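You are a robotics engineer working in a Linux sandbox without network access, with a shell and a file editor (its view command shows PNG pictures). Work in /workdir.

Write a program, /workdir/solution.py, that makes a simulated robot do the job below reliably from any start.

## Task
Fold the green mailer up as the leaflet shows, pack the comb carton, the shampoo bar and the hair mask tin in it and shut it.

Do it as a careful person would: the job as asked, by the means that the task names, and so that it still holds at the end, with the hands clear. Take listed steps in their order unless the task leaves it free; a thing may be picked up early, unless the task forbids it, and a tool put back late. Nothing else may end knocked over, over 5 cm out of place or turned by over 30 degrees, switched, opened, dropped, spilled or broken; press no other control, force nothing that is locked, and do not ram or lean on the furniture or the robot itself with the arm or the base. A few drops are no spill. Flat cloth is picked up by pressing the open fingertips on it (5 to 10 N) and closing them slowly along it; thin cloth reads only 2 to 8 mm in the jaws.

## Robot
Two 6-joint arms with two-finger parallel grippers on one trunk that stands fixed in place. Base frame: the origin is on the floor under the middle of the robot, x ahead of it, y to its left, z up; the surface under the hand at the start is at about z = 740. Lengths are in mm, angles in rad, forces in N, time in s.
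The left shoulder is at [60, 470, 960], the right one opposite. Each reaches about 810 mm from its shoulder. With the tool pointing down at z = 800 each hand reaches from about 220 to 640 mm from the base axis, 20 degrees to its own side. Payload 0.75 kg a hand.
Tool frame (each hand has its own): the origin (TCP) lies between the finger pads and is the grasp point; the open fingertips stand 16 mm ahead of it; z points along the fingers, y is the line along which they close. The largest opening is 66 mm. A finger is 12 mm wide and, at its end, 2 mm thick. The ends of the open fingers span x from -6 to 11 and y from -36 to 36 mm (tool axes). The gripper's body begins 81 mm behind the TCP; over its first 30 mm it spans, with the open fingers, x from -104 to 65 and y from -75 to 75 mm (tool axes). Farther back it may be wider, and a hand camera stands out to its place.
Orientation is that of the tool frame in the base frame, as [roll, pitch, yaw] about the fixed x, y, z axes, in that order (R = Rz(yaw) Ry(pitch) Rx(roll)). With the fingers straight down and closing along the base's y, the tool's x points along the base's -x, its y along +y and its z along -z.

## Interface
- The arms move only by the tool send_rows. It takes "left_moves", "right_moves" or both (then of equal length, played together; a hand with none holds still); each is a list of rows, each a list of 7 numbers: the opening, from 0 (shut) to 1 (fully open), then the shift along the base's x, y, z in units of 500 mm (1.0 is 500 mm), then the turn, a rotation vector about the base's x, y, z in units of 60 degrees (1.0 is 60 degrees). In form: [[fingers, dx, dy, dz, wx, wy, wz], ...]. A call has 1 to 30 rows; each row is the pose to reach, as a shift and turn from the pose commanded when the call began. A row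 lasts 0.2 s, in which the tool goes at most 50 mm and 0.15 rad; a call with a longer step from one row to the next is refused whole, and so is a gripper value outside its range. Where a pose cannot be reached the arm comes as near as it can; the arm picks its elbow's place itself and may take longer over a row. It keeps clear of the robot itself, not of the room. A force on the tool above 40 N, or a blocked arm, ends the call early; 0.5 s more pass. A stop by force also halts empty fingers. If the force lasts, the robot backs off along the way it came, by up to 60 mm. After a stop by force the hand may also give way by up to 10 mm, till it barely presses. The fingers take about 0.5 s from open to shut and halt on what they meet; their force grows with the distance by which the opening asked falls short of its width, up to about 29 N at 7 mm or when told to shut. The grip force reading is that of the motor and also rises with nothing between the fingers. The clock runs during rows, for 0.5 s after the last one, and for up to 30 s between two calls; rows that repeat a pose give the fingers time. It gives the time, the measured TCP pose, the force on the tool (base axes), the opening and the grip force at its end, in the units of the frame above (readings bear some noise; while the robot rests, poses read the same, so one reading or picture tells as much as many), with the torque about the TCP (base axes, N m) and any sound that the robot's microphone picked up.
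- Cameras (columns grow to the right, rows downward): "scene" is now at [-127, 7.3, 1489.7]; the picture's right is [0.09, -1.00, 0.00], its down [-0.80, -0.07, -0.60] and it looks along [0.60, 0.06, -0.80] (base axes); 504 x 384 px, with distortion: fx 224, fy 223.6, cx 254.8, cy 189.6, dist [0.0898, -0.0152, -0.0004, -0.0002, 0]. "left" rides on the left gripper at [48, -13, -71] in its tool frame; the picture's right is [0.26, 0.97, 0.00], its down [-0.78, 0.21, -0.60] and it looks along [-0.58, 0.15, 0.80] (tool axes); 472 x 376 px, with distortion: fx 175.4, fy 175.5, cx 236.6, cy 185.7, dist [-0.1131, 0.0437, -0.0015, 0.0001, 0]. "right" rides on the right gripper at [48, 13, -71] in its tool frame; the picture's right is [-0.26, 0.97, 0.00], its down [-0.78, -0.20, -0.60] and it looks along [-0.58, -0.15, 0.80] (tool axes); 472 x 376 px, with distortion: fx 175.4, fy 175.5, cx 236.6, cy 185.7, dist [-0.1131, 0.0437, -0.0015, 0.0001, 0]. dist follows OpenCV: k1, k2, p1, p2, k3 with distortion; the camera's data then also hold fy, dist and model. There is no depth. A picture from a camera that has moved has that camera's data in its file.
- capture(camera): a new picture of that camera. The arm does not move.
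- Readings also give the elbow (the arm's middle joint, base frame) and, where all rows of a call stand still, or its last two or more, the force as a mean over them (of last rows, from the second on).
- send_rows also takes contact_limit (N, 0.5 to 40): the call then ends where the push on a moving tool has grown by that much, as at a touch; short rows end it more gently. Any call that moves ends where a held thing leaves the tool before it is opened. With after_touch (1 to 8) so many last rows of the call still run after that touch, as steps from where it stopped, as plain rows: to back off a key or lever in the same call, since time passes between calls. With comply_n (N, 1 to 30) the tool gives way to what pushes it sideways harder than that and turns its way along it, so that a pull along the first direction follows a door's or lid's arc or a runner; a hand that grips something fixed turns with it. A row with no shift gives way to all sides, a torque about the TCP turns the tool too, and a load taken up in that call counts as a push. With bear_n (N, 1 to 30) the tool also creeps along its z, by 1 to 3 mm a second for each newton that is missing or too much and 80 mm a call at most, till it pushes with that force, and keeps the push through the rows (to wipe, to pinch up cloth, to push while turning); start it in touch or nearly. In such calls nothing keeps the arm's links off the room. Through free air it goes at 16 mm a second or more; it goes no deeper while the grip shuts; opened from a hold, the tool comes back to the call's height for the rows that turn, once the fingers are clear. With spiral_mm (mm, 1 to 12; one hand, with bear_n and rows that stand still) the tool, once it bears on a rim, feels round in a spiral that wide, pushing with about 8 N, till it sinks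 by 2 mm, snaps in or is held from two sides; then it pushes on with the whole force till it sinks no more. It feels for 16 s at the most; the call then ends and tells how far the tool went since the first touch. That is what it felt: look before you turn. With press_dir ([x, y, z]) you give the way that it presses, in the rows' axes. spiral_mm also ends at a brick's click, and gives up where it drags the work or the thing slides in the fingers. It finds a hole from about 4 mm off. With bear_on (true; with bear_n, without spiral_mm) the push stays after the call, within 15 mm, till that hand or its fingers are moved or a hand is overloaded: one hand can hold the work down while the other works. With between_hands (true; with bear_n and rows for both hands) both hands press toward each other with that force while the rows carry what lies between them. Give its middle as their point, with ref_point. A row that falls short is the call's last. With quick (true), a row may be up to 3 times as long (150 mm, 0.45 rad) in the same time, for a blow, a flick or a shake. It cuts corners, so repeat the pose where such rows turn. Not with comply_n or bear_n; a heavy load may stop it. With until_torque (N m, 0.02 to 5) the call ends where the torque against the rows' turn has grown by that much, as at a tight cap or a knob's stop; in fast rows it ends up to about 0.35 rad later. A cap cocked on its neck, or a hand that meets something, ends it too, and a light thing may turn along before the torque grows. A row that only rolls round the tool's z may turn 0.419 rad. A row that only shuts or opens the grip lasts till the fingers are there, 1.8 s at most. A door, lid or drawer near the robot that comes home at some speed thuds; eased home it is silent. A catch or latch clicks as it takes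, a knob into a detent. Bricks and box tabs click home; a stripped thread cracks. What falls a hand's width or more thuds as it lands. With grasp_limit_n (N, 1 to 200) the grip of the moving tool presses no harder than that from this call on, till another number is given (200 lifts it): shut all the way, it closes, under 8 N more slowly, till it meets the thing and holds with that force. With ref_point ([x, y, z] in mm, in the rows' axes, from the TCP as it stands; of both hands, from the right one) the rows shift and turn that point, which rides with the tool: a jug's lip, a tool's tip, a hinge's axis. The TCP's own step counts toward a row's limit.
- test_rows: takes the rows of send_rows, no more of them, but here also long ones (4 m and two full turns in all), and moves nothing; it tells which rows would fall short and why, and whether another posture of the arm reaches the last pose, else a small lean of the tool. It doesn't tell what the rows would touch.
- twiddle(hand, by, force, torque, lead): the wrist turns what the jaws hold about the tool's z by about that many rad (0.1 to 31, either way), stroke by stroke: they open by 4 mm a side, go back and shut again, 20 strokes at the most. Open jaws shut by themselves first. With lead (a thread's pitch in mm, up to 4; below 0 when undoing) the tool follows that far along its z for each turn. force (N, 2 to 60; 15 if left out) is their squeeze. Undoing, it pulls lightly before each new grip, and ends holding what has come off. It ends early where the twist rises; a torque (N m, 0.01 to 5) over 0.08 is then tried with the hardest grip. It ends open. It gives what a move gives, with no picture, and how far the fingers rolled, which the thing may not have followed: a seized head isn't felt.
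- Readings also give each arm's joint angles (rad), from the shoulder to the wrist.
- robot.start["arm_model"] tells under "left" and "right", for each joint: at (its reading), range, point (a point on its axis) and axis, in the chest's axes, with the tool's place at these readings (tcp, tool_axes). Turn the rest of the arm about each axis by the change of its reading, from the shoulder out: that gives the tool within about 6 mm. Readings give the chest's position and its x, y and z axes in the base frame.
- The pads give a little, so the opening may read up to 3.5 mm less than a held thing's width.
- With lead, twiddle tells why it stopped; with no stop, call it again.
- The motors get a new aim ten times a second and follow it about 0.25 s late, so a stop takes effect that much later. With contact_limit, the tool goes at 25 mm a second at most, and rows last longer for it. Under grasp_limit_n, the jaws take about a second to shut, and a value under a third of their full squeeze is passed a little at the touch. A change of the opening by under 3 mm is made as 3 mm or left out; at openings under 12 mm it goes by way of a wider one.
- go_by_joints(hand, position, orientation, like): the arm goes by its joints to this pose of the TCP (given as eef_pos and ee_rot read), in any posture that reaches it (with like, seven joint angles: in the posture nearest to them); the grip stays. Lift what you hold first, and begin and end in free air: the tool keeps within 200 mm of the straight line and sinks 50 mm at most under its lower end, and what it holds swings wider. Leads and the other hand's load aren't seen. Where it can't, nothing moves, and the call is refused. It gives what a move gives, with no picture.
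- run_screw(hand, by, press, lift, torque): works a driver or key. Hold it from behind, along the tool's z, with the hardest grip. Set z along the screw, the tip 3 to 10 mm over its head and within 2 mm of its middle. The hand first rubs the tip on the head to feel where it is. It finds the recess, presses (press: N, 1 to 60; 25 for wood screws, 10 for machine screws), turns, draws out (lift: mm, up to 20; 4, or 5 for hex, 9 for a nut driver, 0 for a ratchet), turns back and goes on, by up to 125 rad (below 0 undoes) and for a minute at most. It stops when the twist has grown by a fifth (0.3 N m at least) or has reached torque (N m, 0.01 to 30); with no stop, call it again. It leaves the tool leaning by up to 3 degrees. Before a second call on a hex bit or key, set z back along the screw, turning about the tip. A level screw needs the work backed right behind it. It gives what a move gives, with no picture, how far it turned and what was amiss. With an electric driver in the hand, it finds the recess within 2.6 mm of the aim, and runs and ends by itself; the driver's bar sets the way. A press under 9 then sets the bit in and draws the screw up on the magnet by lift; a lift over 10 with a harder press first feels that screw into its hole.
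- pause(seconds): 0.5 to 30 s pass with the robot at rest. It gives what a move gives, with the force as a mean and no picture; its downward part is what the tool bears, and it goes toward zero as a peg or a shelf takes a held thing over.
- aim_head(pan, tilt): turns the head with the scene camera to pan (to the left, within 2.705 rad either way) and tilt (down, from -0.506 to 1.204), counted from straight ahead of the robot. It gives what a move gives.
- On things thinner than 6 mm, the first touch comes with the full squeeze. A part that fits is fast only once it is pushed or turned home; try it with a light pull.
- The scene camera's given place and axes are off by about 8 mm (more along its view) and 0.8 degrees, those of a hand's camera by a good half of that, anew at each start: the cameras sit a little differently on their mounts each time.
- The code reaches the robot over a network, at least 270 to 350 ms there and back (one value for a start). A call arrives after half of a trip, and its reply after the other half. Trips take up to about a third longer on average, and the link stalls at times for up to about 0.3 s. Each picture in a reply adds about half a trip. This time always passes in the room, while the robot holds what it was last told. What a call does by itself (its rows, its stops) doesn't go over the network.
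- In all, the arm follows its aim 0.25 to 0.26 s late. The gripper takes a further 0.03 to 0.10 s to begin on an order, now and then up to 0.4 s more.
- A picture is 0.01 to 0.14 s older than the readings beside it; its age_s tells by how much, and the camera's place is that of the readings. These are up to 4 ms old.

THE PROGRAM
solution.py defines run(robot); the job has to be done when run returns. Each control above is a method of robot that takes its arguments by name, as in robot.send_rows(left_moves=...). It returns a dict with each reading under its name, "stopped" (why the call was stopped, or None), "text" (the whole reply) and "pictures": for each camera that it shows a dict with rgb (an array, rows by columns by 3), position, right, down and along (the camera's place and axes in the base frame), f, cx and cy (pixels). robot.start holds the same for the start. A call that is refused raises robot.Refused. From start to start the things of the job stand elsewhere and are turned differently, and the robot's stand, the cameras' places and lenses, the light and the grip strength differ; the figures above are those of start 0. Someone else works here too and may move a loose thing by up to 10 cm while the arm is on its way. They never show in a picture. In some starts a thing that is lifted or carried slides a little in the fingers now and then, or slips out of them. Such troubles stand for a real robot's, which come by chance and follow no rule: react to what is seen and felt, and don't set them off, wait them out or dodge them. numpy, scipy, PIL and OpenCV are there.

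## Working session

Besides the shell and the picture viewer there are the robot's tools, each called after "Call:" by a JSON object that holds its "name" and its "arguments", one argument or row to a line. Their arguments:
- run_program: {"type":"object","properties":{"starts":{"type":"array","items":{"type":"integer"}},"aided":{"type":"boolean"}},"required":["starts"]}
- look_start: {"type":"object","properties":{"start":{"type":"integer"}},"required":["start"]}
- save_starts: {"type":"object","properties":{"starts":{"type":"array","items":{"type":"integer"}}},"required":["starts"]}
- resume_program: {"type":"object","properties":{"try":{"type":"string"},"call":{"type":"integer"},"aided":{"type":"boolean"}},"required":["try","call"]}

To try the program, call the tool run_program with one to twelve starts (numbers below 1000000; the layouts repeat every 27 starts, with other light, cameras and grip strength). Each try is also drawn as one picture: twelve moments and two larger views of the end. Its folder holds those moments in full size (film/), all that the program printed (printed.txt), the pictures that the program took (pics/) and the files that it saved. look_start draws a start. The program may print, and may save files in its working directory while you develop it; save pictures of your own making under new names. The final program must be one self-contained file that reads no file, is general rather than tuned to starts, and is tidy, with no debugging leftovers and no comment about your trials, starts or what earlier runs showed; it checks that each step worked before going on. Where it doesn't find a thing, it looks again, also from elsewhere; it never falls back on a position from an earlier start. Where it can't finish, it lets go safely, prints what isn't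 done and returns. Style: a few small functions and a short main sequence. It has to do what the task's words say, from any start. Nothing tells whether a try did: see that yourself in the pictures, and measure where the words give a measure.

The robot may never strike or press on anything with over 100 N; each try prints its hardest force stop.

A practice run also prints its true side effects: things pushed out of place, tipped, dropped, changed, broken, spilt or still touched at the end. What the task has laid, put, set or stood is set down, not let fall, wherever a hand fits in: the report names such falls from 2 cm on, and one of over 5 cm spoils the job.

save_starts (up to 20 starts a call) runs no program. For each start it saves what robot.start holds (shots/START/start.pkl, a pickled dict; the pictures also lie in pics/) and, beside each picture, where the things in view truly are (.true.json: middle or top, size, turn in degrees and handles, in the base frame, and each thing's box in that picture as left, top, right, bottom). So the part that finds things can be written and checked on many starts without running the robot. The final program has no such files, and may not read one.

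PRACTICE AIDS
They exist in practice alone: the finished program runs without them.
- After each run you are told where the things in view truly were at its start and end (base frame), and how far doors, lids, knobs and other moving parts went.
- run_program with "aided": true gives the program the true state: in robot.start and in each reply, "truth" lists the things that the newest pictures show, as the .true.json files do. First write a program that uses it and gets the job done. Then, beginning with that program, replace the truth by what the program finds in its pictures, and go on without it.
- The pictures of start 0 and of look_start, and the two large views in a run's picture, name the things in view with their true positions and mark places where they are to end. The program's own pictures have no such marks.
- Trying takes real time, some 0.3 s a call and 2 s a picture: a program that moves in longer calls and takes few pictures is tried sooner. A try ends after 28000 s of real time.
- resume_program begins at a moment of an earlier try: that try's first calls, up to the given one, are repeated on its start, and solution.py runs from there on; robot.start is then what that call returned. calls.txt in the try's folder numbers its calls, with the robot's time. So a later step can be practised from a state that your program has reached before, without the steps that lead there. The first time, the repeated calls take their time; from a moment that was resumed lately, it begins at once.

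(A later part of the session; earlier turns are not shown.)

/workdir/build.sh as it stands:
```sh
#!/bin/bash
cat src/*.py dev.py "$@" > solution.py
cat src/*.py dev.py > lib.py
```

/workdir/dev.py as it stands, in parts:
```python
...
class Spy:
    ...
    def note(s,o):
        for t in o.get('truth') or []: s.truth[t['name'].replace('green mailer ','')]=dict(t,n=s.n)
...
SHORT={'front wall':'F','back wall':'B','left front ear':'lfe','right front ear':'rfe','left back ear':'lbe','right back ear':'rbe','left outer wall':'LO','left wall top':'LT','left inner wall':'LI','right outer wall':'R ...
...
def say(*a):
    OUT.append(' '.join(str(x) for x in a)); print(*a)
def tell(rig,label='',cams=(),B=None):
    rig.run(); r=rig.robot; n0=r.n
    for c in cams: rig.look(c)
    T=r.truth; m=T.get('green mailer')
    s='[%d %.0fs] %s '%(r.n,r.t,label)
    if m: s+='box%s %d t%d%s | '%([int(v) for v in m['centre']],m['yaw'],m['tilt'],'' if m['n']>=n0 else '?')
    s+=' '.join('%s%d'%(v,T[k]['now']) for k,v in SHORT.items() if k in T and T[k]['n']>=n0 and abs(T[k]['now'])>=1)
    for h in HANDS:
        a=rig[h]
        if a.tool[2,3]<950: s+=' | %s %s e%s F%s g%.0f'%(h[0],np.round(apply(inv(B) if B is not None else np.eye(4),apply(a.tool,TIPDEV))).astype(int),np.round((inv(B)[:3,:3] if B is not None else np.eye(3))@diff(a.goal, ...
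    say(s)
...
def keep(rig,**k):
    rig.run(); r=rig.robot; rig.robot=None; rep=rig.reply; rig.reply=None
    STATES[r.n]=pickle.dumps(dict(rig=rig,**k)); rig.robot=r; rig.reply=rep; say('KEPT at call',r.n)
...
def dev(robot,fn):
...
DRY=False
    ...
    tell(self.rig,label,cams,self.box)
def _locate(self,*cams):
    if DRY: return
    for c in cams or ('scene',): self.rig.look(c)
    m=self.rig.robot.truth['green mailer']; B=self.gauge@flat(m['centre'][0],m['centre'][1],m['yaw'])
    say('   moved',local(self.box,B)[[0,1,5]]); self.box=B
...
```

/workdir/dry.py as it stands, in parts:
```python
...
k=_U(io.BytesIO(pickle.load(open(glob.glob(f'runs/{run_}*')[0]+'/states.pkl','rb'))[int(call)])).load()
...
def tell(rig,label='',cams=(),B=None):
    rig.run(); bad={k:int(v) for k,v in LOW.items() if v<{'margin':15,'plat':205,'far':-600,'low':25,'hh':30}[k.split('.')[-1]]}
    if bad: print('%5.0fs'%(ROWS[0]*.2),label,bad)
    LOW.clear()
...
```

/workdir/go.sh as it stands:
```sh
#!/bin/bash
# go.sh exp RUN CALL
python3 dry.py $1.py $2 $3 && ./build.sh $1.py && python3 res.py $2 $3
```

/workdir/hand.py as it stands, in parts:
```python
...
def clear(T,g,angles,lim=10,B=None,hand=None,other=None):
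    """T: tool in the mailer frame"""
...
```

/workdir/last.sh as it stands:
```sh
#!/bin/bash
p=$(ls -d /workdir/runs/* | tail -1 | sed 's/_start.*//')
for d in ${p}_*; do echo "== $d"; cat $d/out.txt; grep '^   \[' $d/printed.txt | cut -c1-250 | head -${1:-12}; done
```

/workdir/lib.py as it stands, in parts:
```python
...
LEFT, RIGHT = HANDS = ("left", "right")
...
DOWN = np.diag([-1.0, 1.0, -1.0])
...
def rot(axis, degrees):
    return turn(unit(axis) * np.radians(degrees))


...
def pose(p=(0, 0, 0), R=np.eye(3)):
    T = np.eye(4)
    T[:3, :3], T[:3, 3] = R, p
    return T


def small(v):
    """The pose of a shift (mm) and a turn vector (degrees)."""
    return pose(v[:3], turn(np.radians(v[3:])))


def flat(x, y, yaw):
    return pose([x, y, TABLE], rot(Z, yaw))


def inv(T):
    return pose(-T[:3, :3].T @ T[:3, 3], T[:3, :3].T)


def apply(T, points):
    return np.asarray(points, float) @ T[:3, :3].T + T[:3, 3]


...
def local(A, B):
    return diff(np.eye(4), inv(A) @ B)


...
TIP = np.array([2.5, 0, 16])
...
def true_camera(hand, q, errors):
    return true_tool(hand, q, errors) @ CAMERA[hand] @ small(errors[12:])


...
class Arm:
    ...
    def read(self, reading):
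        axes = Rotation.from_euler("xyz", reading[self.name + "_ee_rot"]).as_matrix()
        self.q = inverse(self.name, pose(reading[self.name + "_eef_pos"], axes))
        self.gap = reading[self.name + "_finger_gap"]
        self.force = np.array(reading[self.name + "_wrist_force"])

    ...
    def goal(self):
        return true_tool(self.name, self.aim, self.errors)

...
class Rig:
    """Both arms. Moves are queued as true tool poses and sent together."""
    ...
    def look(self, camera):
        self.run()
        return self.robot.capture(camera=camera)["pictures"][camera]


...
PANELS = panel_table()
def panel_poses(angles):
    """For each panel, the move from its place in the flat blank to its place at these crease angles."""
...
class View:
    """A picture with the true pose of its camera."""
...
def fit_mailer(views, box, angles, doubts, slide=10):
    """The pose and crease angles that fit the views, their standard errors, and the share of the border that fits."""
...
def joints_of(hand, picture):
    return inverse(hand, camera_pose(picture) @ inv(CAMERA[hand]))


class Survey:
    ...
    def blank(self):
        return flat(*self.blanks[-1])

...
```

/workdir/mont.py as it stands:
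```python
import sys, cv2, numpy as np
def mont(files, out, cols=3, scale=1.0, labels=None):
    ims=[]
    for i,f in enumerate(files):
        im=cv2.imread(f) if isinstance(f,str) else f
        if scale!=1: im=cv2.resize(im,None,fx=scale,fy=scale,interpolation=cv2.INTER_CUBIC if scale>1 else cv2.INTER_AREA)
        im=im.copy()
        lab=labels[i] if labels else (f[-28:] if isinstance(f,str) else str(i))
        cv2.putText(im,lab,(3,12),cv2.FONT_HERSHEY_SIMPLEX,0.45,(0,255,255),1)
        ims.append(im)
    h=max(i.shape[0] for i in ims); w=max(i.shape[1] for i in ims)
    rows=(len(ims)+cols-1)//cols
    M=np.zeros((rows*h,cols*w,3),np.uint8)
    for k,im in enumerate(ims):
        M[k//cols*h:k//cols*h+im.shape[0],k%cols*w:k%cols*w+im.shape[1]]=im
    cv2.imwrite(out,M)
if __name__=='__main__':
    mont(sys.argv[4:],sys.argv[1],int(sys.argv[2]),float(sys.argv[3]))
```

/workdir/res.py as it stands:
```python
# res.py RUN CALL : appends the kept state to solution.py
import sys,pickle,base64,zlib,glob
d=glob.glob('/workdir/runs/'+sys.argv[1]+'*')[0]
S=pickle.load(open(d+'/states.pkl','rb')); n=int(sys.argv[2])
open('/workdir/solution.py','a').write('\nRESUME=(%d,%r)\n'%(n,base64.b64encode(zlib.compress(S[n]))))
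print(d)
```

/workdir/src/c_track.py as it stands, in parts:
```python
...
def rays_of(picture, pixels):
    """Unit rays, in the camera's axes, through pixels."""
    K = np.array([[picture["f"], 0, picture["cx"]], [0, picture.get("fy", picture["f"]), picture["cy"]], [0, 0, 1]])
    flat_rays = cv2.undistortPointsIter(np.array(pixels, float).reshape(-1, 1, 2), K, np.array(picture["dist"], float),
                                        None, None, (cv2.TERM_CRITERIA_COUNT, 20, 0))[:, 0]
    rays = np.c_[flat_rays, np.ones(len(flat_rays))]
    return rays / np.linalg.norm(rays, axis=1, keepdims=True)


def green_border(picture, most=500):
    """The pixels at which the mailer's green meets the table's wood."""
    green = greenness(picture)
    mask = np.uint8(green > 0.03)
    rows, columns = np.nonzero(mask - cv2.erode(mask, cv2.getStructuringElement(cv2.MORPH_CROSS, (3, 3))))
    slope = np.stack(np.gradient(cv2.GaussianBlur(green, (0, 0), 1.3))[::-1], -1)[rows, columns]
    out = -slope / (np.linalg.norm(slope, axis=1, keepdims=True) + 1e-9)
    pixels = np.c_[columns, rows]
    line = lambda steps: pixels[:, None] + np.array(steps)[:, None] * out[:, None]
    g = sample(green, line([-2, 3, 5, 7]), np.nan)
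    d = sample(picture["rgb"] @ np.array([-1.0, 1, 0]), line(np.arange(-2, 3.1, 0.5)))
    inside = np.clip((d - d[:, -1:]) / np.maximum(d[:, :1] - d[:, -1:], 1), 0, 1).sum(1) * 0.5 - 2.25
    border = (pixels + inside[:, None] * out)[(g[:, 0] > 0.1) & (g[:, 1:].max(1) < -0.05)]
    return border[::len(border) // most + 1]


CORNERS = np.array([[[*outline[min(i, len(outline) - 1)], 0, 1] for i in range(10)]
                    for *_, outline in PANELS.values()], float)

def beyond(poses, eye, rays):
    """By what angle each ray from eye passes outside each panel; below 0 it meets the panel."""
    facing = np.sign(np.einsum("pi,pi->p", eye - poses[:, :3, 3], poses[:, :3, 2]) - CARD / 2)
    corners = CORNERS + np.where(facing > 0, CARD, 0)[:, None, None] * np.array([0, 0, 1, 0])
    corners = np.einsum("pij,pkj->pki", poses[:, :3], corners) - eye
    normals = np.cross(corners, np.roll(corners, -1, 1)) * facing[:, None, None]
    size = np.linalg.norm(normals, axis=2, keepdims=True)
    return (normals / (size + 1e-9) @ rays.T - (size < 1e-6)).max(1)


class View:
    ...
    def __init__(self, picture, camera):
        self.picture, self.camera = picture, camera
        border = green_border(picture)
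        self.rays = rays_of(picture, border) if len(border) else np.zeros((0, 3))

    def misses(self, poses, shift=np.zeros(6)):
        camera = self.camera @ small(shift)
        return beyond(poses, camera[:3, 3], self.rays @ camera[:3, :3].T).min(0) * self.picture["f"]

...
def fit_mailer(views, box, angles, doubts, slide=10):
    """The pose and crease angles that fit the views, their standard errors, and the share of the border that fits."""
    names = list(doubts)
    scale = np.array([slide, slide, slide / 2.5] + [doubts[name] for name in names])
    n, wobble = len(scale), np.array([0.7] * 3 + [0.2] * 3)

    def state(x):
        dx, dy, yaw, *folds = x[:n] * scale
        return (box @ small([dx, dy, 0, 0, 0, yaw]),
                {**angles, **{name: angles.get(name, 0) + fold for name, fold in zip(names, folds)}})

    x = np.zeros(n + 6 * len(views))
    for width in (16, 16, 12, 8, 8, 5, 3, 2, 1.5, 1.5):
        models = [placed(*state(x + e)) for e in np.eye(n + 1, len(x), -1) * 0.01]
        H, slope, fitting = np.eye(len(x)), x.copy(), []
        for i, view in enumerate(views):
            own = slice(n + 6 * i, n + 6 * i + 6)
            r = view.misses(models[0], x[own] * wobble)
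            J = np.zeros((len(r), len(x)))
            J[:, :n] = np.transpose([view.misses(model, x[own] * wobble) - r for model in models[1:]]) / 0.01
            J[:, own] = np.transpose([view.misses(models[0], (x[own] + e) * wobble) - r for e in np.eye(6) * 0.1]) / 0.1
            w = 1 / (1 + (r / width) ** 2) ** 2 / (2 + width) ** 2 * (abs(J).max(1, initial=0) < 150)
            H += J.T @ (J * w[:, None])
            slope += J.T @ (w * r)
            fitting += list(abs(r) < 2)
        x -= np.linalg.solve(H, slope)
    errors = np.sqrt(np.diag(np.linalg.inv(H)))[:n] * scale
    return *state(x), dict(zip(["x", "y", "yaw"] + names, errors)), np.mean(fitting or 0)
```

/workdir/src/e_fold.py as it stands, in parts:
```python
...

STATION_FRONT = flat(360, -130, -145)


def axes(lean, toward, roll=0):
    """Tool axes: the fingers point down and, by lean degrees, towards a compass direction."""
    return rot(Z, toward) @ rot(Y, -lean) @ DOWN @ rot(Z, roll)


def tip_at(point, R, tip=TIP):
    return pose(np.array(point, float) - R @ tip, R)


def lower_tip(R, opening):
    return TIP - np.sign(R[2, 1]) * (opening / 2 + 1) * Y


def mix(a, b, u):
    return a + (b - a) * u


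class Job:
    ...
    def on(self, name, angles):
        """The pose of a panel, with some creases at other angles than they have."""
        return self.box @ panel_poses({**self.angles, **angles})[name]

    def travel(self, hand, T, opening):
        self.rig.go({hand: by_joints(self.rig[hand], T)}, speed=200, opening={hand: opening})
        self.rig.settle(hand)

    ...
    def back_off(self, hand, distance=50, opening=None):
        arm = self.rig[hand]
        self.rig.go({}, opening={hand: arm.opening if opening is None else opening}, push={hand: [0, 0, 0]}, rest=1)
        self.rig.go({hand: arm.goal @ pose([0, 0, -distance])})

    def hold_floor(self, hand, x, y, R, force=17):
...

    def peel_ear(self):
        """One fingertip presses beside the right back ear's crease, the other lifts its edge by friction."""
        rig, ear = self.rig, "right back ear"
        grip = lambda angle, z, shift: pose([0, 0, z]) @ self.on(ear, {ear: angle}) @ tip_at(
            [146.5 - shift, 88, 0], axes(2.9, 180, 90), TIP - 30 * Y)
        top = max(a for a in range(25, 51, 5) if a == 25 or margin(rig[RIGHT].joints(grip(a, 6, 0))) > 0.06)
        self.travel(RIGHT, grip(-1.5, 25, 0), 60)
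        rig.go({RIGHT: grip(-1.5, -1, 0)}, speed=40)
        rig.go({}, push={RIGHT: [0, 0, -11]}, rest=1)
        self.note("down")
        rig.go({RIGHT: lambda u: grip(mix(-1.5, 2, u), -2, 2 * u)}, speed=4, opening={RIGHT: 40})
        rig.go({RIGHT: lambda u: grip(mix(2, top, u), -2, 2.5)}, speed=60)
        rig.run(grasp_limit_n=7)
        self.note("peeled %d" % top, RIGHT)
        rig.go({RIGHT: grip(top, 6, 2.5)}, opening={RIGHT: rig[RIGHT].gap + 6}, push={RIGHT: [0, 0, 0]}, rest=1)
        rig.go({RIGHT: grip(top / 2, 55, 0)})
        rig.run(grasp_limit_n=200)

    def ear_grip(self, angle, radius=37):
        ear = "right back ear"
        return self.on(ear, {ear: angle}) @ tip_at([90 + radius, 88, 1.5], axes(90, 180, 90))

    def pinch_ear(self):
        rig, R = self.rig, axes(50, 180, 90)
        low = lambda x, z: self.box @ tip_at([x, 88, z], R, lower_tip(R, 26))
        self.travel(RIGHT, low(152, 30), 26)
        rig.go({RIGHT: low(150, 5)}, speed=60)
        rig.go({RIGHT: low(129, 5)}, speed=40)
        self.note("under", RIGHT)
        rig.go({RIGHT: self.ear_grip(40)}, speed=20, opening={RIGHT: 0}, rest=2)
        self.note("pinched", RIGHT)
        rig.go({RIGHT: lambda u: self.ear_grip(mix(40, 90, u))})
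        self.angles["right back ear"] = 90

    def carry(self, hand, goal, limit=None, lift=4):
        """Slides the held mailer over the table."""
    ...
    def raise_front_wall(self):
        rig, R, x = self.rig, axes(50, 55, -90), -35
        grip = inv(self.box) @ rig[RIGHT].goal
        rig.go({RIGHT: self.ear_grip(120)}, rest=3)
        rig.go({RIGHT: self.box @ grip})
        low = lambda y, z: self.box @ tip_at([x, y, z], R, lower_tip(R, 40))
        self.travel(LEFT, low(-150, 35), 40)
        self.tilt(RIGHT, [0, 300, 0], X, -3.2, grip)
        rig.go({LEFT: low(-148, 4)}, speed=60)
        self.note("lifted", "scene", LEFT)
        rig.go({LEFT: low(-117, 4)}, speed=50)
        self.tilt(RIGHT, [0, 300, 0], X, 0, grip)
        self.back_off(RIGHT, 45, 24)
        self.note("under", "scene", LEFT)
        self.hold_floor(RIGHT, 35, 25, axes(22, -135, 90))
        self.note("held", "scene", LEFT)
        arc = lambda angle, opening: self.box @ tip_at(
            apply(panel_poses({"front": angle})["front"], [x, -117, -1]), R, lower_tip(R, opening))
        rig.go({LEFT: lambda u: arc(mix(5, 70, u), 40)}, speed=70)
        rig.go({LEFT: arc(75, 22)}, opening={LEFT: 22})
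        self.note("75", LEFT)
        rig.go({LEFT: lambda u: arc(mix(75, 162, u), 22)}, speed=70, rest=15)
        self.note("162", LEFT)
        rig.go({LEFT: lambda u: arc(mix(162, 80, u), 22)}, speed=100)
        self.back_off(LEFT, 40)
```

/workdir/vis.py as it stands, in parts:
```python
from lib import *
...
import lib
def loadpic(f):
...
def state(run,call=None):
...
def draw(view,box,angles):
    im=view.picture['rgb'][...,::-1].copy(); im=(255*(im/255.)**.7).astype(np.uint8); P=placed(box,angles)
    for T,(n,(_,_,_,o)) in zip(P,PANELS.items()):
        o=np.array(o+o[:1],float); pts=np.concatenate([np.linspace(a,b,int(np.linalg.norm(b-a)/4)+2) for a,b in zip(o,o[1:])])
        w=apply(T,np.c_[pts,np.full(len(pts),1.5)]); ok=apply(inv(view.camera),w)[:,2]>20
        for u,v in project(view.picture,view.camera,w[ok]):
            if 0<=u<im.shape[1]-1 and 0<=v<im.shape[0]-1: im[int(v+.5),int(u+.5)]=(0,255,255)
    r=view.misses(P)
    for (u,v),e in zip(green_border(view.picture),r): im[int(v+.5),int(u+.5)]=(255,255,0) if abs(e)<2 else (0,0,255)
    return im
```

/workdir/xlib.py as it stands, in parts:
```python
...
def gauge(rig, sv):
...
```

View /workdir/v/a.png

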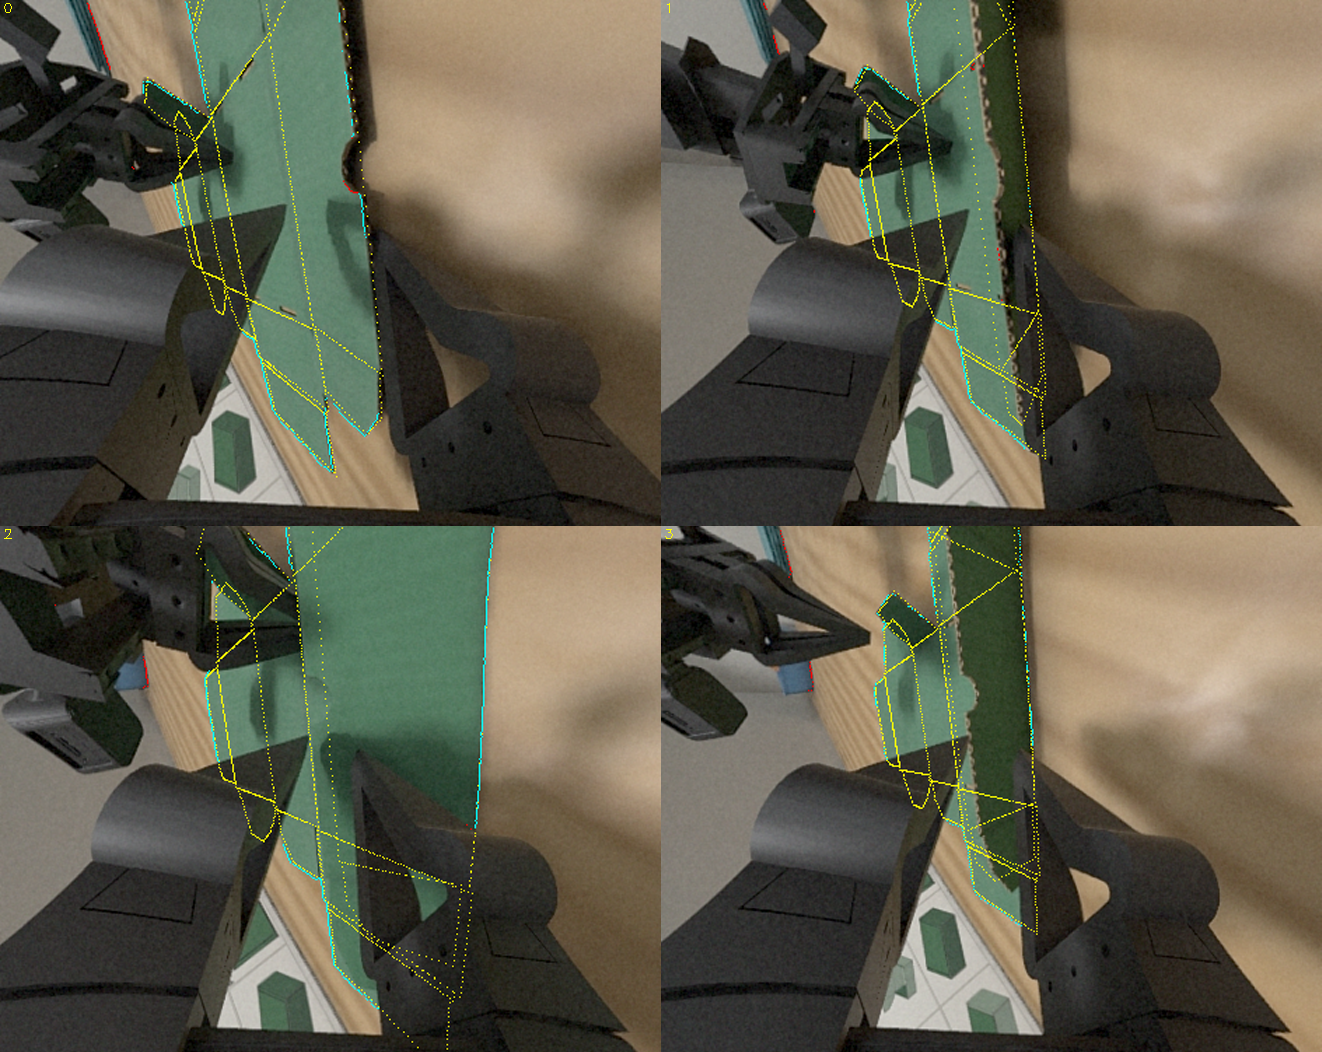

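```bash
cd /workdir; python3 - <<'EOF'
import re
s=open('dev.py').read()
i=s.index('def _locate')
s=s[:i]+'''LONG={'front':'front wall','back':'back wall','tuck':'tuck flap','lid':'lid'}
for _s in ('left','right'): LONG.update({_s+' front ear':_s+' front ear',_s+' back ear':_s+' back ear',_s+' outer':_s+' outer wall',_s+' top':_s+' wall top',_s+' inner':_s+' inner wall',_s+' wing':_s+' lid wing'})
_real_locate=Job.locate
def _locate(self,cams=HANDS,doubts={},**k):
    if DRY: return True
    B0=self.box; n0=self.rig.robot.n; r=_real_locate(self,cams,doubts,**k); T=self.rig.robot.truth; m=T.get('green mailer')
    s='   [%d] moved %s sd%s fit%.2f'%(self.rig.robot.n,local(B0,self.box)[[0,1,5]],np.array([self.errors[k] for k in('x','y','yaw')]),self.share)
    if m and m['n']>n0 and hasattr(self,'gauge'): s+=' err%s'%local(self.gauge@flat(m['centre'][0],m['centre'][1],m['yaw']),self.box)[[0,1,5]]
    for n in doubts: t=T.get(LONG[n]); s+=' %s %.0f~%.0f(%s)'%(SHORT[LONG[n]],self.angles[n],self.errors[n],'%.0f'%t['now'] if t and t['n']>n0 else '?')
    say(s); return r
def newjob(rig,sv):
    j=Job(rig,sv.blank)
    if not DRY:
        rig.look('scene'); m=rig.robot.truth['green mailer']; j.gauge=sv.blank@inv(flat(m['centre'][0],m['centre'][1],m['yaw']))
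    return j
Job.note=_note; Job.locate=_locate
'''
open('dev.py','w').write(s)
s=open('dry.py').read()
s=s.replace("def tell(rig","""JOB=[k.get('j')]; _ji=Job.__init__
def ji(s,*a): _ji(s,*a); JOB[0]=s
Job.__init__=ji; _go=Rig.go; HIT={}
def go(self,paths,*a,**kw):
    _go(self,paths,*a,**kw); j=JOB[0]
    if j is None: return
    for h in HANDS:
        if self[h].goal[2,3]>975: continue
        for c in clear(inv(j.box)@self[h].goal,self[h].opening,j.angles,lim=6):
            n,v=c.rsplit(' ',1); HIT[h[0]+'.'+n]=min(HIT.get(h[0]+'.'+n,99),int(v))
Rig.go=go
def tell(rig""").replace("    if bad: print","    bad.update(HIT); HIT.clear()\n    if bad: print")
open('dry.py','w').write(s)
s=open('src/e_fold.py').read()
s=s.replace('''    def travel(self''','''    def view(self, hand):
        picture = self.rig.look(hand)
        return View(picture, true_camera(hand, joints_of(hand, picture), self.rig[hand].errors))

    def locate(self, hands=HANDS, doubts={}, slide=10):
        """Corrects the mailer's pose and the doubtful crease angles from the hands' cameras."""
        views = [self.view(hand) for hand in hands]
        self.box, self.angles, self.errors, self.share = fit_mailer(views, self.box, self.angles, doubts, slide)

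    def travel(self''')
s=s.replace("STATION_FRONT = flat(360, -130, -145)","STATION_FRONT = flat(350, -80, -145)\nSTATION_MAIN = flat(390, -90, -90)")
s=s.replace('''        rig.run(grasp_limit_n=200)

    def ear_grip''','''        rig.run(grasp_limit_n=200)
        self.angles[ear] = 18
        self.locate([RIGHT], {ear: 12})

    def ear_grip''')
i=s.index('        self.back_off(RIGHT, 45, 24)')
s=s[:i]+'''        self.back_off(RIGHT, 45, 24)
        self.angles.update({"front": 10, "right back ear": 59})
        self.box = self.box @ pose([-3, 4, 0])
        self.hold_floor(RIGHT, 15, 45, axes(25, -125, 90))
        self.locate(HANDS, {"front": 8, "right back ear": 10})
        arc = lambda angle, opening: self.box @ tip_at(
            apply(panel_poses({"front": angle})["front"], [x, -117, -1]), R, lower_tip(R, opening))
        rig.go({LEFT: lambda u: arc(mix(10, 70, u), 40)}, speed=70)
        rig.go({LEFT: arc(75, 22)}, opening={LEFT: 22})
        self.angles["front"] = 70
        self.locate(HANDS, {"front": 10})
        self.angles["front"] = 160
        rig.go({LEFT: lambda u: arc(mix(75, 165, u), 22)}, speed=70, rest=15)
        self.note("over", RIGHT)
        self.angles["front"] = 85
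        rig.go({LEFT: lambda u: arc(mix(165, 80, u), 22)}, speed=100)
        self.back_off(LEFT, 70)
        self.back_off(RIGHT, 100)
        self.locate(HANDS, {"front": 12, "left front ear": 8, "right front ear": 8})

    def raise_back_wall(self):
        """The right hand swings the wall up by its ear, and goes on holding that ear and the floor."""
        rig, ear, R = self.rig, "right back ear", axes(17, 90, 180)
        self.hold_floor(LEFT, -55, 0, axes(17, 60, 90))
        self.travel(RIGHT, self.box @ tip_at([104, 95, 75], R), 60)
        self.locate(HANDS, {ear: 10})
        rig.go({RIGHT: self.box @ tip_at([104, 95, 30], R)})
        self.angles[ear] = 90
        rig.go({RIGHT: self.box @ tip_at([90, 95, 30], R)}, speed=30, opening={RIGHT: 30})
        rig.go({}, opening={RIGHT: 0}, rest=5)
        rig.run(grasp_limit_n=12)
        self.note("pinched", RIGHT)
        pivot = TIP - 8 * Z
        arc = lambda angle: self.box @ tip_at(apply(panel_poses({"back": angle})["back"], [90, 93, 38]), R, pivot)
        for angle in (45, 70, 95):
            start, self.angles["back"] = self.angles.get("back", 0), angle
            rig.go({RIGHT: lambda u: arc(mix(start, angle, u))}, speed=50)
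            self.note("back %d" % angle, LEFT, RIGHT)
        self.angles["back"] = 90
'''
open('src/e_fold.py','w').write(s)
EOF
cat > e21.py <<'EOF'
def main(rig,sv):
    j=newjob(rig,sv); j.peel_ear(); j.pinch_ear(); j.carry(RIGHT,STATION_FRONT); j.note('carried')
    j.raise_front_wall(); keep(rig,j=j)
    j.raise_back_wall(); keep(rig,j=j)
def run(robot): dev(robot,main)
EOF
python3 dry.py e21.py 011 32
```

```text
    8s peeled 50 {'r.margin': 5, 'r.fing-back': 4}
   15s under {'r.margin': 7, 'r.low': 23, 'r.fing-back': 1, 'r.fing-right back ear': 1}
   28s lifted {'r.fing-right back ear': 0}
   39s over {'l.fing-front': 0, 'r.fing-right back ear': 0}
   60s pinched {'l.fing-front': 1, 'l.rail-front': 1, 'l.rail-left front ear': 0, 'r.fing-right back ear': 0}
   60s back 45 {'l.fing-front': 1, 'l.rail-front': 1, 'l.rail-left front ear': 0, 'r.fing-right back ear': 0}
   61s back 70 {'l.fing-front': 1, 'l.rail-front': 1, 'l.rail-left front ear': 0, 'r.fing-right back ear': 0}
   62s back 95 {'r.plat': 196, 'hh': 18, 'l.fing-front': 1, 'l.rail-front': 1, 'l.rail-lid': 5, 'l.rail-left front ear': 0, 'r.fing-right back ear': 0, 'r.cam-lid': 0, 'r.cam-right wing': 0}
rows time 61.6
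```

```bash
cd /workdir; python3 - <<'EOF'
s=open('src/e_fold.py').read()
s=s.replace('''def axes(lean, toward, roll=0):
    """Tool axes: the fingers point down and, by lean degrees, towards a compass direction."""
    return rot(Z, toward) @ rot(Y, -lean) @ DOWN @ rot(Z, roll)''','''def axes(lean, toward, camera):
    """Tool axes: the fingers point down, by lean degrees towards one compass direction; the camera is on another."""
    return rot(Z, toward) @ rot(Y, -lean) @ DOWN @ rot(Z, toward + 180 - camera)''')
for a,b in (('axes(2.9, 180, 90)','axes(2.9, 180, 270)'),('axes(90, 180, 90)','axes(90, 180, 270)'),('axes(50, 180, 90)','axes(50, 180, 270)'),('axes(50, 55, -90)','axes(50, 55, -35)'),('axes(25, -125, 90)','axes(25, -125, -35)'),('axes(17, 90, 180)','axes(20, 90, 90)'),('-55, 0, axes(17, 60, 90)','-55, 5, axes(13, 35, 0)'),('flat(350, -80, -145)','flat(360, -50, -142)'),('104, 95,','104, 104,'),('90, 95, 30','90, 104, 30'),('[90, 93, 38]','[90, 102, 38]'),('(45, 70, 95)','(45, 70, 92)')):
    assert a in s,a; s=s.replace(a,b)
open('src/e_fold.py','w').write(s)
EOF
./go.sh e21 011 32
```

```text
    8s peeled 50 {'r.margin': 5, 'r.fing-back': 4}
   15s under {'r.margin': 7, 'r.low': 23, 'r.fing-back': 1, 'r.fing-right back ear': 1}
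   28s lifted {'r.fing-right back ear': 0}
   39s over {'l.fing-front': 0, 'r.fing-right back ear': 0}
   55s pinched {'l.margin': 11, 'l.rail-front': 3, 'l.rail-left front ear': 2, 'r.fing-right back ear': 0}
   56s back 45 {'l.margin': 11, 'l.rail-front': 3, 'l.rail-left front ear': 2, 'r.fing-right back ear': 0}
   57s back 70 {'l.margin': 11, 'l.rail-front': 3, 'l.rail-left front ear': 2, 'r.fing-right back ear': 0}
   57s back 92 {'l.margin': 11, 'l.rail-front': 3, 'l.rail-lid': 0, 'l.rail-left front ear': 2, 'l.rail-left wing': 0, 'r.fing-right back ear': 0, 'r.cam-lid': 0, 'r.cam-right wing': 0}
rows time 57.400000000000006
/workdir/runs/011_start9
```

```bash
cd /workdir; sed -i 's/-55, 5, axes(13, 35, 0)/-55, -8, axes(12, 45, 50)/; s/axes(20, 90, 90)/axes(23, 90, 90)/' src/e_fold.py; ./go.sh e21 011 32
```

```text
    8s peeled 50 {'r.margin': 5, 'r.fing-back': 4}
   15s under {'r.margin': 7, 'r.low': 23, 'r.fing-back': 1, 'r.fing-right back ear': 1}
   28s lifted {'r.fing-right back ear': 0}
   39s over {'l.fing-front': 0, 'r.fing-right back ear': 0}
   57s pinched {'l.fing-front': 2, 'r.fing-right back ear': 0}
   58s back 45 {'l.fing-front': 2, 'r.fing-right back ear': 0}
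   58s back 70 {'l.fing-front': 2, 'r.fing-right back ear': 0}
   59s back 92 {'r.plat': 201, 'l.fing-front': 2, 'r.fing-right back ear': 0, 'r.cam-lid': 4, 'r.cam-right wing': 4}
rows time 59.0
/workdir/runs/011_start9
```

Call:
{"name": "resume_program", "arguments": {
  "try": "runs/011_start9",
  "call": 32,
  "aided": true
}}

```text
start 9: the program ran to its end; ended at 175 s after 46 calls; force stops 0; side effects: order box is still touched; order box right back ear is still touched; picture: runs/037_start9/film.png
truly, at the start (base frame, mm): green mailer middle [345.0, -78.0, 741.0], turned -98.0 degrees; comb carton middle [568.0, 249.0, 748.0], turned 157.0 degrees; green mailer inside top [349.0, -79.0, 743.0], turned -98.0 degrees; shampoo bar middle [431.0, 246.0, 750.0], turned 174.0 degrees; hair mask tin middle [485.0, 117.0, 749.0], turned -18.0 degrees; green mailer left inner wall middle [374.0, 126.0, 741.0], turned to 0.0 degrees (shut 90.0, open 0.0); green mailer front wall middle [252.0, -65.0, 741.0], turned to 0.0 degrees (shut 90.0, open 0.0); green mailer back wall middle [439.0, -91.0, 741.0], turned to -0.0 degrees (shut 90.0, open 0.0); green mailer right outer wall middle [327.0, -206.0, 741.0], turned to -0.0 degrees (shut 90.0, open 0.0); green mailer left wall top middle [368.0, 88.0, 741.0], turned to 0.0 degrees (shut 90.0, open 0.0); green mailer right front ear middle [237.0, -180.0, 741.0], turned to -0.0 degrees (shut 90.0, open 0.0); green mailer right back ear middle [421.0, -206.0, 741.0], turned to 0.0 degrees (shut 90.0, open 0.0); green mailer right wall top middle [322.0, -244.0, 741.0], turned to 0.0 degrees (shut 90.0, open 0.0); green mailer left outer wall middle [363.0, 50.0, 741.0], turned to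 -0.0 degrees (shut 90.0, open 0.0); green mailer left front ear middle [269.0, 50.0, 741.0], turned to -0.0 degrees (shut 90.0, open 0.0); green mailer left back ear middle [453.0, 24.0, 741.0], turned to 0.0 degrees (shut 90.0, open 0.0)
truly, at the end (base frame, mm): green mailer middle [383.0, -37.0, 741.0], turned -163.0 degrees; comb carton middle [568.0, 249.0, 748.0], turned 157.0 degrees; green mailer inside top [384.0, -41.0, 743.0], turned -163.0 degrees; shampoo bar middle [431.0, 246.0, 750.0], turned 174.0 degrees; hair mask tin middle [653.0, -6.0, 749.0], turned 58.0 degrees; green mailer right back ear middle [320.0, -139.0, 780.0], turned to 89.5 degrees (shut 90.0, open 0.0); green mailer left outer wall middle [506.0, 1.0, 742.0], turned to 0.1 degrees (shut 90.0, open 0.0); green mailer front wall middle [364.0, 22.0, 777.0], turned to 84.0 degrees (shut 90.0, open 0.0); green mailer left front ear middle [472.0, 65.0, 775.0], turned to -18.2 degrees (shut 90.0, open 0.0); green mailer right outer wall middle [260.0, -76.0, 742.0], turned to 0.0 degrees (shut 90.0, open 0.0); green mailer back wall middle [410.0, -124.0, 757.0], turned to 26.3 degrees (shut 90.0, open 0.0); green mailer right lid wing middle [332.0, -236.0, 798.0], turned to 0.3 degrees (shut 90.0, open 0.0); green mailer left wall top middle [543.0, 13.0, 742.0], turned to 0.2 degrees (shut 90.0, open 0.0); green mailer left back ear middle [521.0, -88.0, 757.0], turned to 1.1 degrees (shut 90.0, open 0.0); green mailer right wall top middle [223.0, -88.0, 742.0], turned to -0.0 degrees (shut 90.0, open 0.0); green mailer lid middle [435.0, -204.0, 798.0], turned to -0.5 degrees (shut 90.0, open 0.0)
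truly, parts that move: green mailer left inner wall turns from 90 (shut) to 0 (open) degrees: 0 at the start, 0 to 0.2 on the way, 0.2 at the end; green mailer front wall turns from 90 (shut) to 0 (open) degrees: 0 at the start, 0 to 150.4 on the way, 84 at the end; green mailer back wall turns from 90 (shut) to 0 (open) degrees: -0 at the start, -0.5 to 26.3 on the way, 26.3 at the end; green mailer right outer wall turns from 90 (shut) to 0 (open) degrees: -0 at the start, -0.4 to 0.5 on the way, 0 at the end; green mailer left wall top turns from 90 (shut) to 0 (open) degrees: 0 at the start, 0 to 0.3 on the way, 0.2 at the end; green mailer right front ear turns from 90 (shut) to 0 (open) degrees: -0 at the start, -40.9 to -0 on the way, -18.2 at the end; green mailer right back ear turns from 90 (shut) to 0 (open) degrees: 0 at the start, 0 to 91.6 on the way, 89.5 at the end; green mailer right wall top turns from 90 (shut) to 0 (open) degrees: 0 at the start, 0 to 0 on the way, -0 at the end
```

```bash
cd /workdir; ./last.sh; ls runs/037_start9/pics | grep png | tr '\n' ' '
```

```text
== /workdir/runs/037_start9
[35 84s] down box[345, -78, 741] -98 t0 |  | r [117  87   1] e[ 1 -1  1] F[ 6  6 19] g60
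[37 90s] peeled 50 box[347, -76, 742] -98 t0 | rbe50 | r [106  89  24] e[1 1 6] F[-15 -19  23] g48
   [39] moved [-2.5  1.4  0.2] sd[1.4 1.5 0.4] fit0.65 err[-0.2 -0.3  0.2] rbe 24~3(22)
[42 100s] under box[347, -76, 742] -98 t0 | rbe21 | r [121  89  15] e[1 1 0] F[-8 -5  6] g26
[44 103s] pinched box[344, -78, 742] -97 t0 | rbe39 | r [118  88  24] e[ 0  0 -1] F[  8   2 -11] g2
[45 108s] carried box[364, -49, 742] -141 t0 | lbe1 rbe89 | r [90 89 38] e[0 1 0] F[ 8  8 -7] g2
[50 119s] lifted box[364, -50, 755] -141 t4 | lfe1 rbe87 lid2 | l [ -28 -138   20] e[ 0 -1  0] F[-6  8  7] g40 | r [91 91 50] e[1 1 0] F[ 7  8 -8] g2
   [54] moved [-2.9  0.3 -0.1] sd[0.9 0.9 0.3] fit0.71 err[-5.4 -1.6  0.1] F 12~1(7) rbe 54~3(60)
   [57] moved [-4.8  5.2 -2.6] sd[0.9 0.9 0.3] fit0.73 err[-8.  -2.3  0.5] F 63~2(58)
[59 138s] over box[383, -63, 741] -149 t0 | F150 lfe-40 rfe-40 lbe1 rbe59 | l [-32   6  39] e[-1  3 11] F[-11  13  15] g21 | r [21 49  3] e[0 8 1] F[ 3 -4 16] g0
   [62] moved [ 0.7 13.6 -5.2] sd[1.  1.  0.3] fit0.82 err[-3.9  2.4 -0.7] F 83~2(85) lfe -4~4(-18) rfe 0~8(-18)
KEPT at call 62
   [67] moved [ 3.1 -2.6  0.6] sd[0.7 0.7 0.2] fit0.84 err[-0.8 -0.2 -0.1] rbe 58~1(59)
[69 165s] pinched box[383, -62, 741] -149 t0 | F85 lfe-18 lbe1 rbe89 | l [-58  -7   4] e[ 0 -2  2] F[-8 10 14] g0 | r [ 90 104  30] e[0 0 0] F[-5 -6  3] g2
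[72 168s] back 45 box[380, -55, 744] -155 t2 | F85 B15 lfe-18 lbe1 rbe91 LO1 | l [-59  -9   4] e[-1 -4  2] F[ 3 -1 17] g0 | r [95 76 46] e[ 5  9 -5] F[ -8 -23   1] g3
[75 171s] back 70 box[382, -41, 741] -161 t0 | F84 B19 lfe-18 lbe1 rbe90 | l [-66 -10   4] e[-8 -5  2] F[ 6 -1 18] g0 | r [96 51 43] e[ 5  8 -4] F[ -8 -22   5] g4
[78 174s] back 92 box[383, -37, 741] -163 t0 | F84 B26 lfe-18 lbe1 rbe89 | l [-68 -10   4] e[-9 -5  2] F[ 5  2 17] g0 | r [93 33 40] e[2 9 4] F[ -8 -23  13] g5
KEPT at call 78
   [39] moved [-2.5  1.4  0.2] sd[1.4 1.5 0.4] fit0.65 err[-0.2 -0.3  0.2] rbe 24~3(22)
   [54] moved [-2.9  0.3 -0.1] sd[0.9 0.9 0.3] fit0.71 err[-5.4 -1.6  0.1] F 12~1(7) rbe 54~3(60)
   [57] moved [-4.8  5.2 -2.6] sd[0.9 0.9 0.3] fit0.73 err[-8.  -2.3  0.5] F 63~2(58)
   [62] moved [ 0.7 13.6 -5.2] sd[1.  1.  0.3] fit0.82 err[-3.9  2.4 -0.7] F 83~2(85) lfe -4~4(-18) rfe 0~8(-18)
   [67] moved [ 3.1 -2.6  0.6] sd[0.7 0.7 0.2] fit0.84 err[-0.8 -0.2 -0.1] rbe 58~1(59)
045_scene.png 050_right.png 052_right.png 056_right.png 058_right.png 065_scene.png 066_left.png 070_left.png 071_right.png 073_left.png 074_right.png 077_right.png 080_left.png 081_right.png 086_left.png 087_right.png 090_right.png 092_left.png 093_right.png 095_left.png 096_right.png 098_left.png 100_right.png 
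```

```bash
cd /workdir; cat > t.py <<'EOF'
from vis import *
from mont import mont
k=state('037'); rig,j=k['rig'],k['j']; p='runs/037_start9/pics/'
ims=[]
def V(f):
    pic=loadpic(p+f+'.png'); h=f.split('_')[1]; return View(pic,true_camera(h,joints_of(h,pic),rig[h].errors))
B0=flat(360,-50,-142)
for fs,ang,d in ((('070_left','071_right'),{'front':10,'right back ear':60},{'front':10,'right back ear':15}),(('073_left','074_right'),{'front':60,'right back ear':60},{'front':15,'right back ear':15})):
    vs=[V(f) for f in fs]
    for v in ([vs[0]],[vs[1]],vs):
        b,a,e,s=fit_mailer(v,B0,ang,d); print(fs,len(v),local(B0,b)[[0,1,5]],{k:round(v) for k,v in a.items()},np.array(list(e.values())),round(s,2))
    ims+=[draw(v,b,a) for v in vs]
mont(ims,'v/a.png',2,1.3)
EOF
python3 t.py
```

```text
('070_left', '071_right') 1 [-3.5  5.9 -0.8] {'front': 11, 'right back ear': 58} [2.2 1.8 0.6 1.2 3.6] 0.86
('070_left', '071_right') 1 [-9.5  2.8  0.3] {'front': 10, 'right back ear': 41} [0.8 1.  0.3 1.2 8.3] 0.81
('070_left', '071_right') 2 [-5.2  4.3 -0.1] {'front': 12, 'right back ear': 54} [0.9 0.9 0.3 0.8 2.9] 0.79
('073_left', '074_right') 1 [-3.7 11.6 -2.8] {'front': 60, 'right back ear': 58} [ 2.2  1.9  0.6 15.   2.8] 0.75
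('073_left', '074_right') 1 [-12.3   6.1  -3.1] {'front': 64, 'right back ear': 60} [ 0.6  1.3  0.4  2.6 14. ] 0.73
('073_left', '074_right') 2 [-9.7  9.8 -2.9] {'front': 62, 'right back ear': 54} [0.9 0.9 0.3 2.4 2.5] 0.69
```

View /workdir/v/a.png

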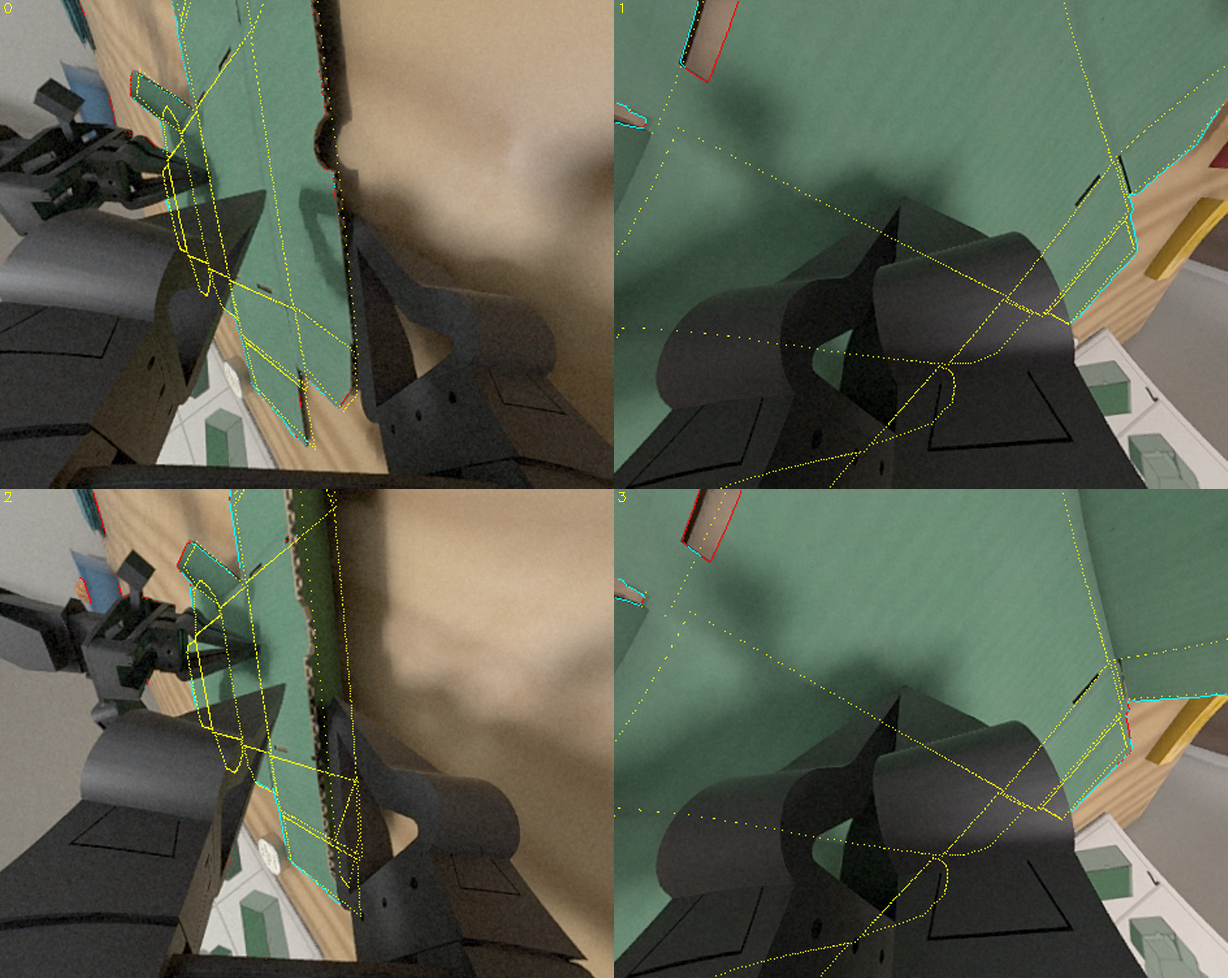

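```bash
cd /workdir; python3 - <<'EOF'
s=open('src/c_track.py').read()
s=s.replace('''    """The pixels at which the mailer's green meets the table's wood."""''','''    """The pixels at which the mailer's green meets the table's wood, and the way out of the green there."""''')
s=s.replace('''    border = (pixels + inside[:, None] * out)[(g[:, 0] > 0.1) & (g[:, 1:].max(1) < -0.05)]
    return border[::len(border) // most + 1]''','''    good = np.flatnonzero((g[:, 0] > 0.1) & (g[:, 1:].max(1) < -0.05))
    good = good[::len(good) // most + 1]
    return pixels[good] + inside[good, None] * out[good], out[good]''')
s=s.replace('''    K = np.array(''','''    if not len(pixels):
        return np.zeros((0, 3))
    K = np.array(''')
s=s.replace('''CORNERS = np.array([[[*outline[min(i, len(outline) - 1)], 0, 1] for i in range(10)]
                    for *_, outline in PANELS.values()], float)''','''SLOTS = [[(x - 2.4, y - 13), (x + 2.4, y - 13), (x + 2.4, y + 13), (x - 2.4, y + 13)]
         for x in (-85.9, 85.9) for y in (-31.5, 31.5)]
CORNERS = np.array([[[*outline[min(i, len(outline) - 1)], 0, 1] for i in range(10)]
                    for outline in SLOTS + [panel[3] for panel in PANELS.values()]], float)''')
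s=s.replace('''    facing = np.sign(''','''    poses = poses[[0] * len(SLOTS) + list(range(len(poses)))]
    facing = np.sign(''')
s=s.replace('''    return (normals / (size + 1e-9) @ rays.T - (size < 1e-6)).max(1)''','''    slots, panels = np.split((normals / (size + 1e-9) @ rays.T - (size < 1e-6)).max(1), [len(SLOTS)])
    panels[0] = np.maximum(panels[0], -slots.min(0))
    return panels''')
s=s.replace('''        border = green_border(picture)
        self.rays = rays_of(picture, border) if len(border) else np.zeros((0, 3))

    def misses(self, poses, shift=np.zeros(6)):
        camera = self.camera @ small(shift)
        return beyond(poses, camera[:3, 3], self.rays @ camera[:3, :3].T).min(0) * self.picture["f"]''','''        border, out = green_border(picture)
        self.rays = rays_of(picture, border)
        self.out = rays_of(picture, border + out) - self.rays
        self.pixel = np.linalg.norm(self.out, axis=1)

    def misses(self, poses, shift=np.zeros(6), step=0.0):
        """By how many pixels the border, moved out by step, lies outside the panels."""
        camera = self.camera @ small(shift)
        rays = self.rays + np.reshape(step, (-1, 1)) * self.out
        return beyond(poses, camera[:3, 3], rays @ camera[:3, :3].T).min(0) / self.pixel''')
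s=s.replace('''            w = 1 / (1 + (r / width) ** 2) ** 2 / (2 + width) ** 2 * (abs(J).max(1, initial=0) < 150)
''','''            open_beyond = view.misses(models[0], x[own] * wobble, 4 - np.minimum(r, 0)) > np.maximum(r, 0) + 1
            w = open_beyond / (1 + (r / width) ** 2) ** 2 / (2 + width) ** 2 * (abs(J).max(1, initial=0) < 150)
''').replace("fitting += list(abs(r) < 2)","fitting += list(open_beyond & (abs(r) < 2))")
open('src/c_track.py','w').write(s)
s=open('vis.py').read().replace("zip(green_border(view.picture),r)","zip(green_border(view.picture)[0],r)"); open('vis.py','w').write(s)

s=open('src/e_fold.py').read()
s=s.replace("axes(50, 55, -35), -35","axes(50, 55, -35), -24").replace("15, 45, axes(25, -125, -35)","-12, 45, axes(25, -125, -35)")
i=s.index('    def raise_back_wall')
s=s[:i]+'''    def back_grip(self, angle, lean=62, out=0):
        return self.on("back", {"back": angle}) @ tip_at([90, 66, 39], axes(lean, -90, 90)) @ pose([0, 0, -out])

    def raise_back_wall(self):
        """The right hand swings the wall up by its ear, and goes on holding that ear."""
        rig, ear = self.rig, "right back ear"
        aside = lambda x, z=0: self.box @ pose([x, 0, z]) @ inv(self.box)
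        self.travel(RIGHT, aside(14, 45) @ self.back_grip(0, out=20), 60)
        self.locate(HANDS, {ear: 10})
        rig.go({RIGHT: aside(14) @ self.back_grip(0)})
        self.angles[ear] = 90
        rig.go({RIGHT: self.back_grip(0)}, speed=30, opening={RIGHT: 30})
        rig.go({}, opening={RIGHT: 0}, rest=4)
        self.note("pinched", RIGHT, LEFT)
        for angle, force in ((45, 0), (70, 5), (92, 10)):
            start, self.angles["back"] = self.angles.get("back", 0), angle
            rig.go({RIGHT: lambda u: self.back_grip(mix(start, angle, u))}, speed=60, push={RIGHT: [0, 0, -force]})
            self.note("back %d" % angle, LEFT, RIGHT)
        self.angles["back"] = 90
'''
open('src/e_fold.py','w').write(s)
EOF
./build.sh e21.py; python3 t.py; cat > e22.py <<'EOF'
def main(rig,j):
    j.locate(); j.raise_back_wall(); keep(rig,j=j)
def run(robot): dev(robot,main)
EOF
./go.sh e22 037 62
```

```text
('070_left', '071_right') 1 [-3.   5.5 -0.8] {'front': 12, 'right back ear': 59} [1.9 1.5 0.5 1.  2.6] 0.81
('070_left', '071_right') 1 [-0.3  4.2 -0.1] {'front': 11, 'right back ear': 75} [0.8 0.9 0.3 0.9 8.1] 0.91
('070_left', '071_right') 2 [-0.3  4.8 -0. ] {'front': 12, 'right back ear': 60} [0.7 0.7 0.2 0.6 2.1] 0.8
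('073_left', '074_right') 1 [-2.9 11.3 -2.8] {'front': 60, 'right back ear': 59} [ 2.   1.7  0.5 15.   2.2] 0.74
('073_left', '074_right') 1 [-2.1  8.7 -2.2] {'front': 72, 'right back ear': 72} [0.8 0.9 0.3 2.2 9.5] 0.75
('073_left', '074_right') 2 [-2.2  9.8 -2.5] {'front': 70, 'right back ear': 60} [0.8 0.8 0.3 2.  1.8] 0.75
    8s pinched {'r.low': 23, 'r.fing-right back ear': 0}
   10s back 45 {'r.fing-right back ear': 0}
   11s back 70 {'r.fing-right back ear': 0}
   12s back 92 {'r.fing-right back ear': 0, 'r.mount-front': 5, 'r.mount-right front ear': 6}
rows time 11.8
/workdir/runs/037_start9
```

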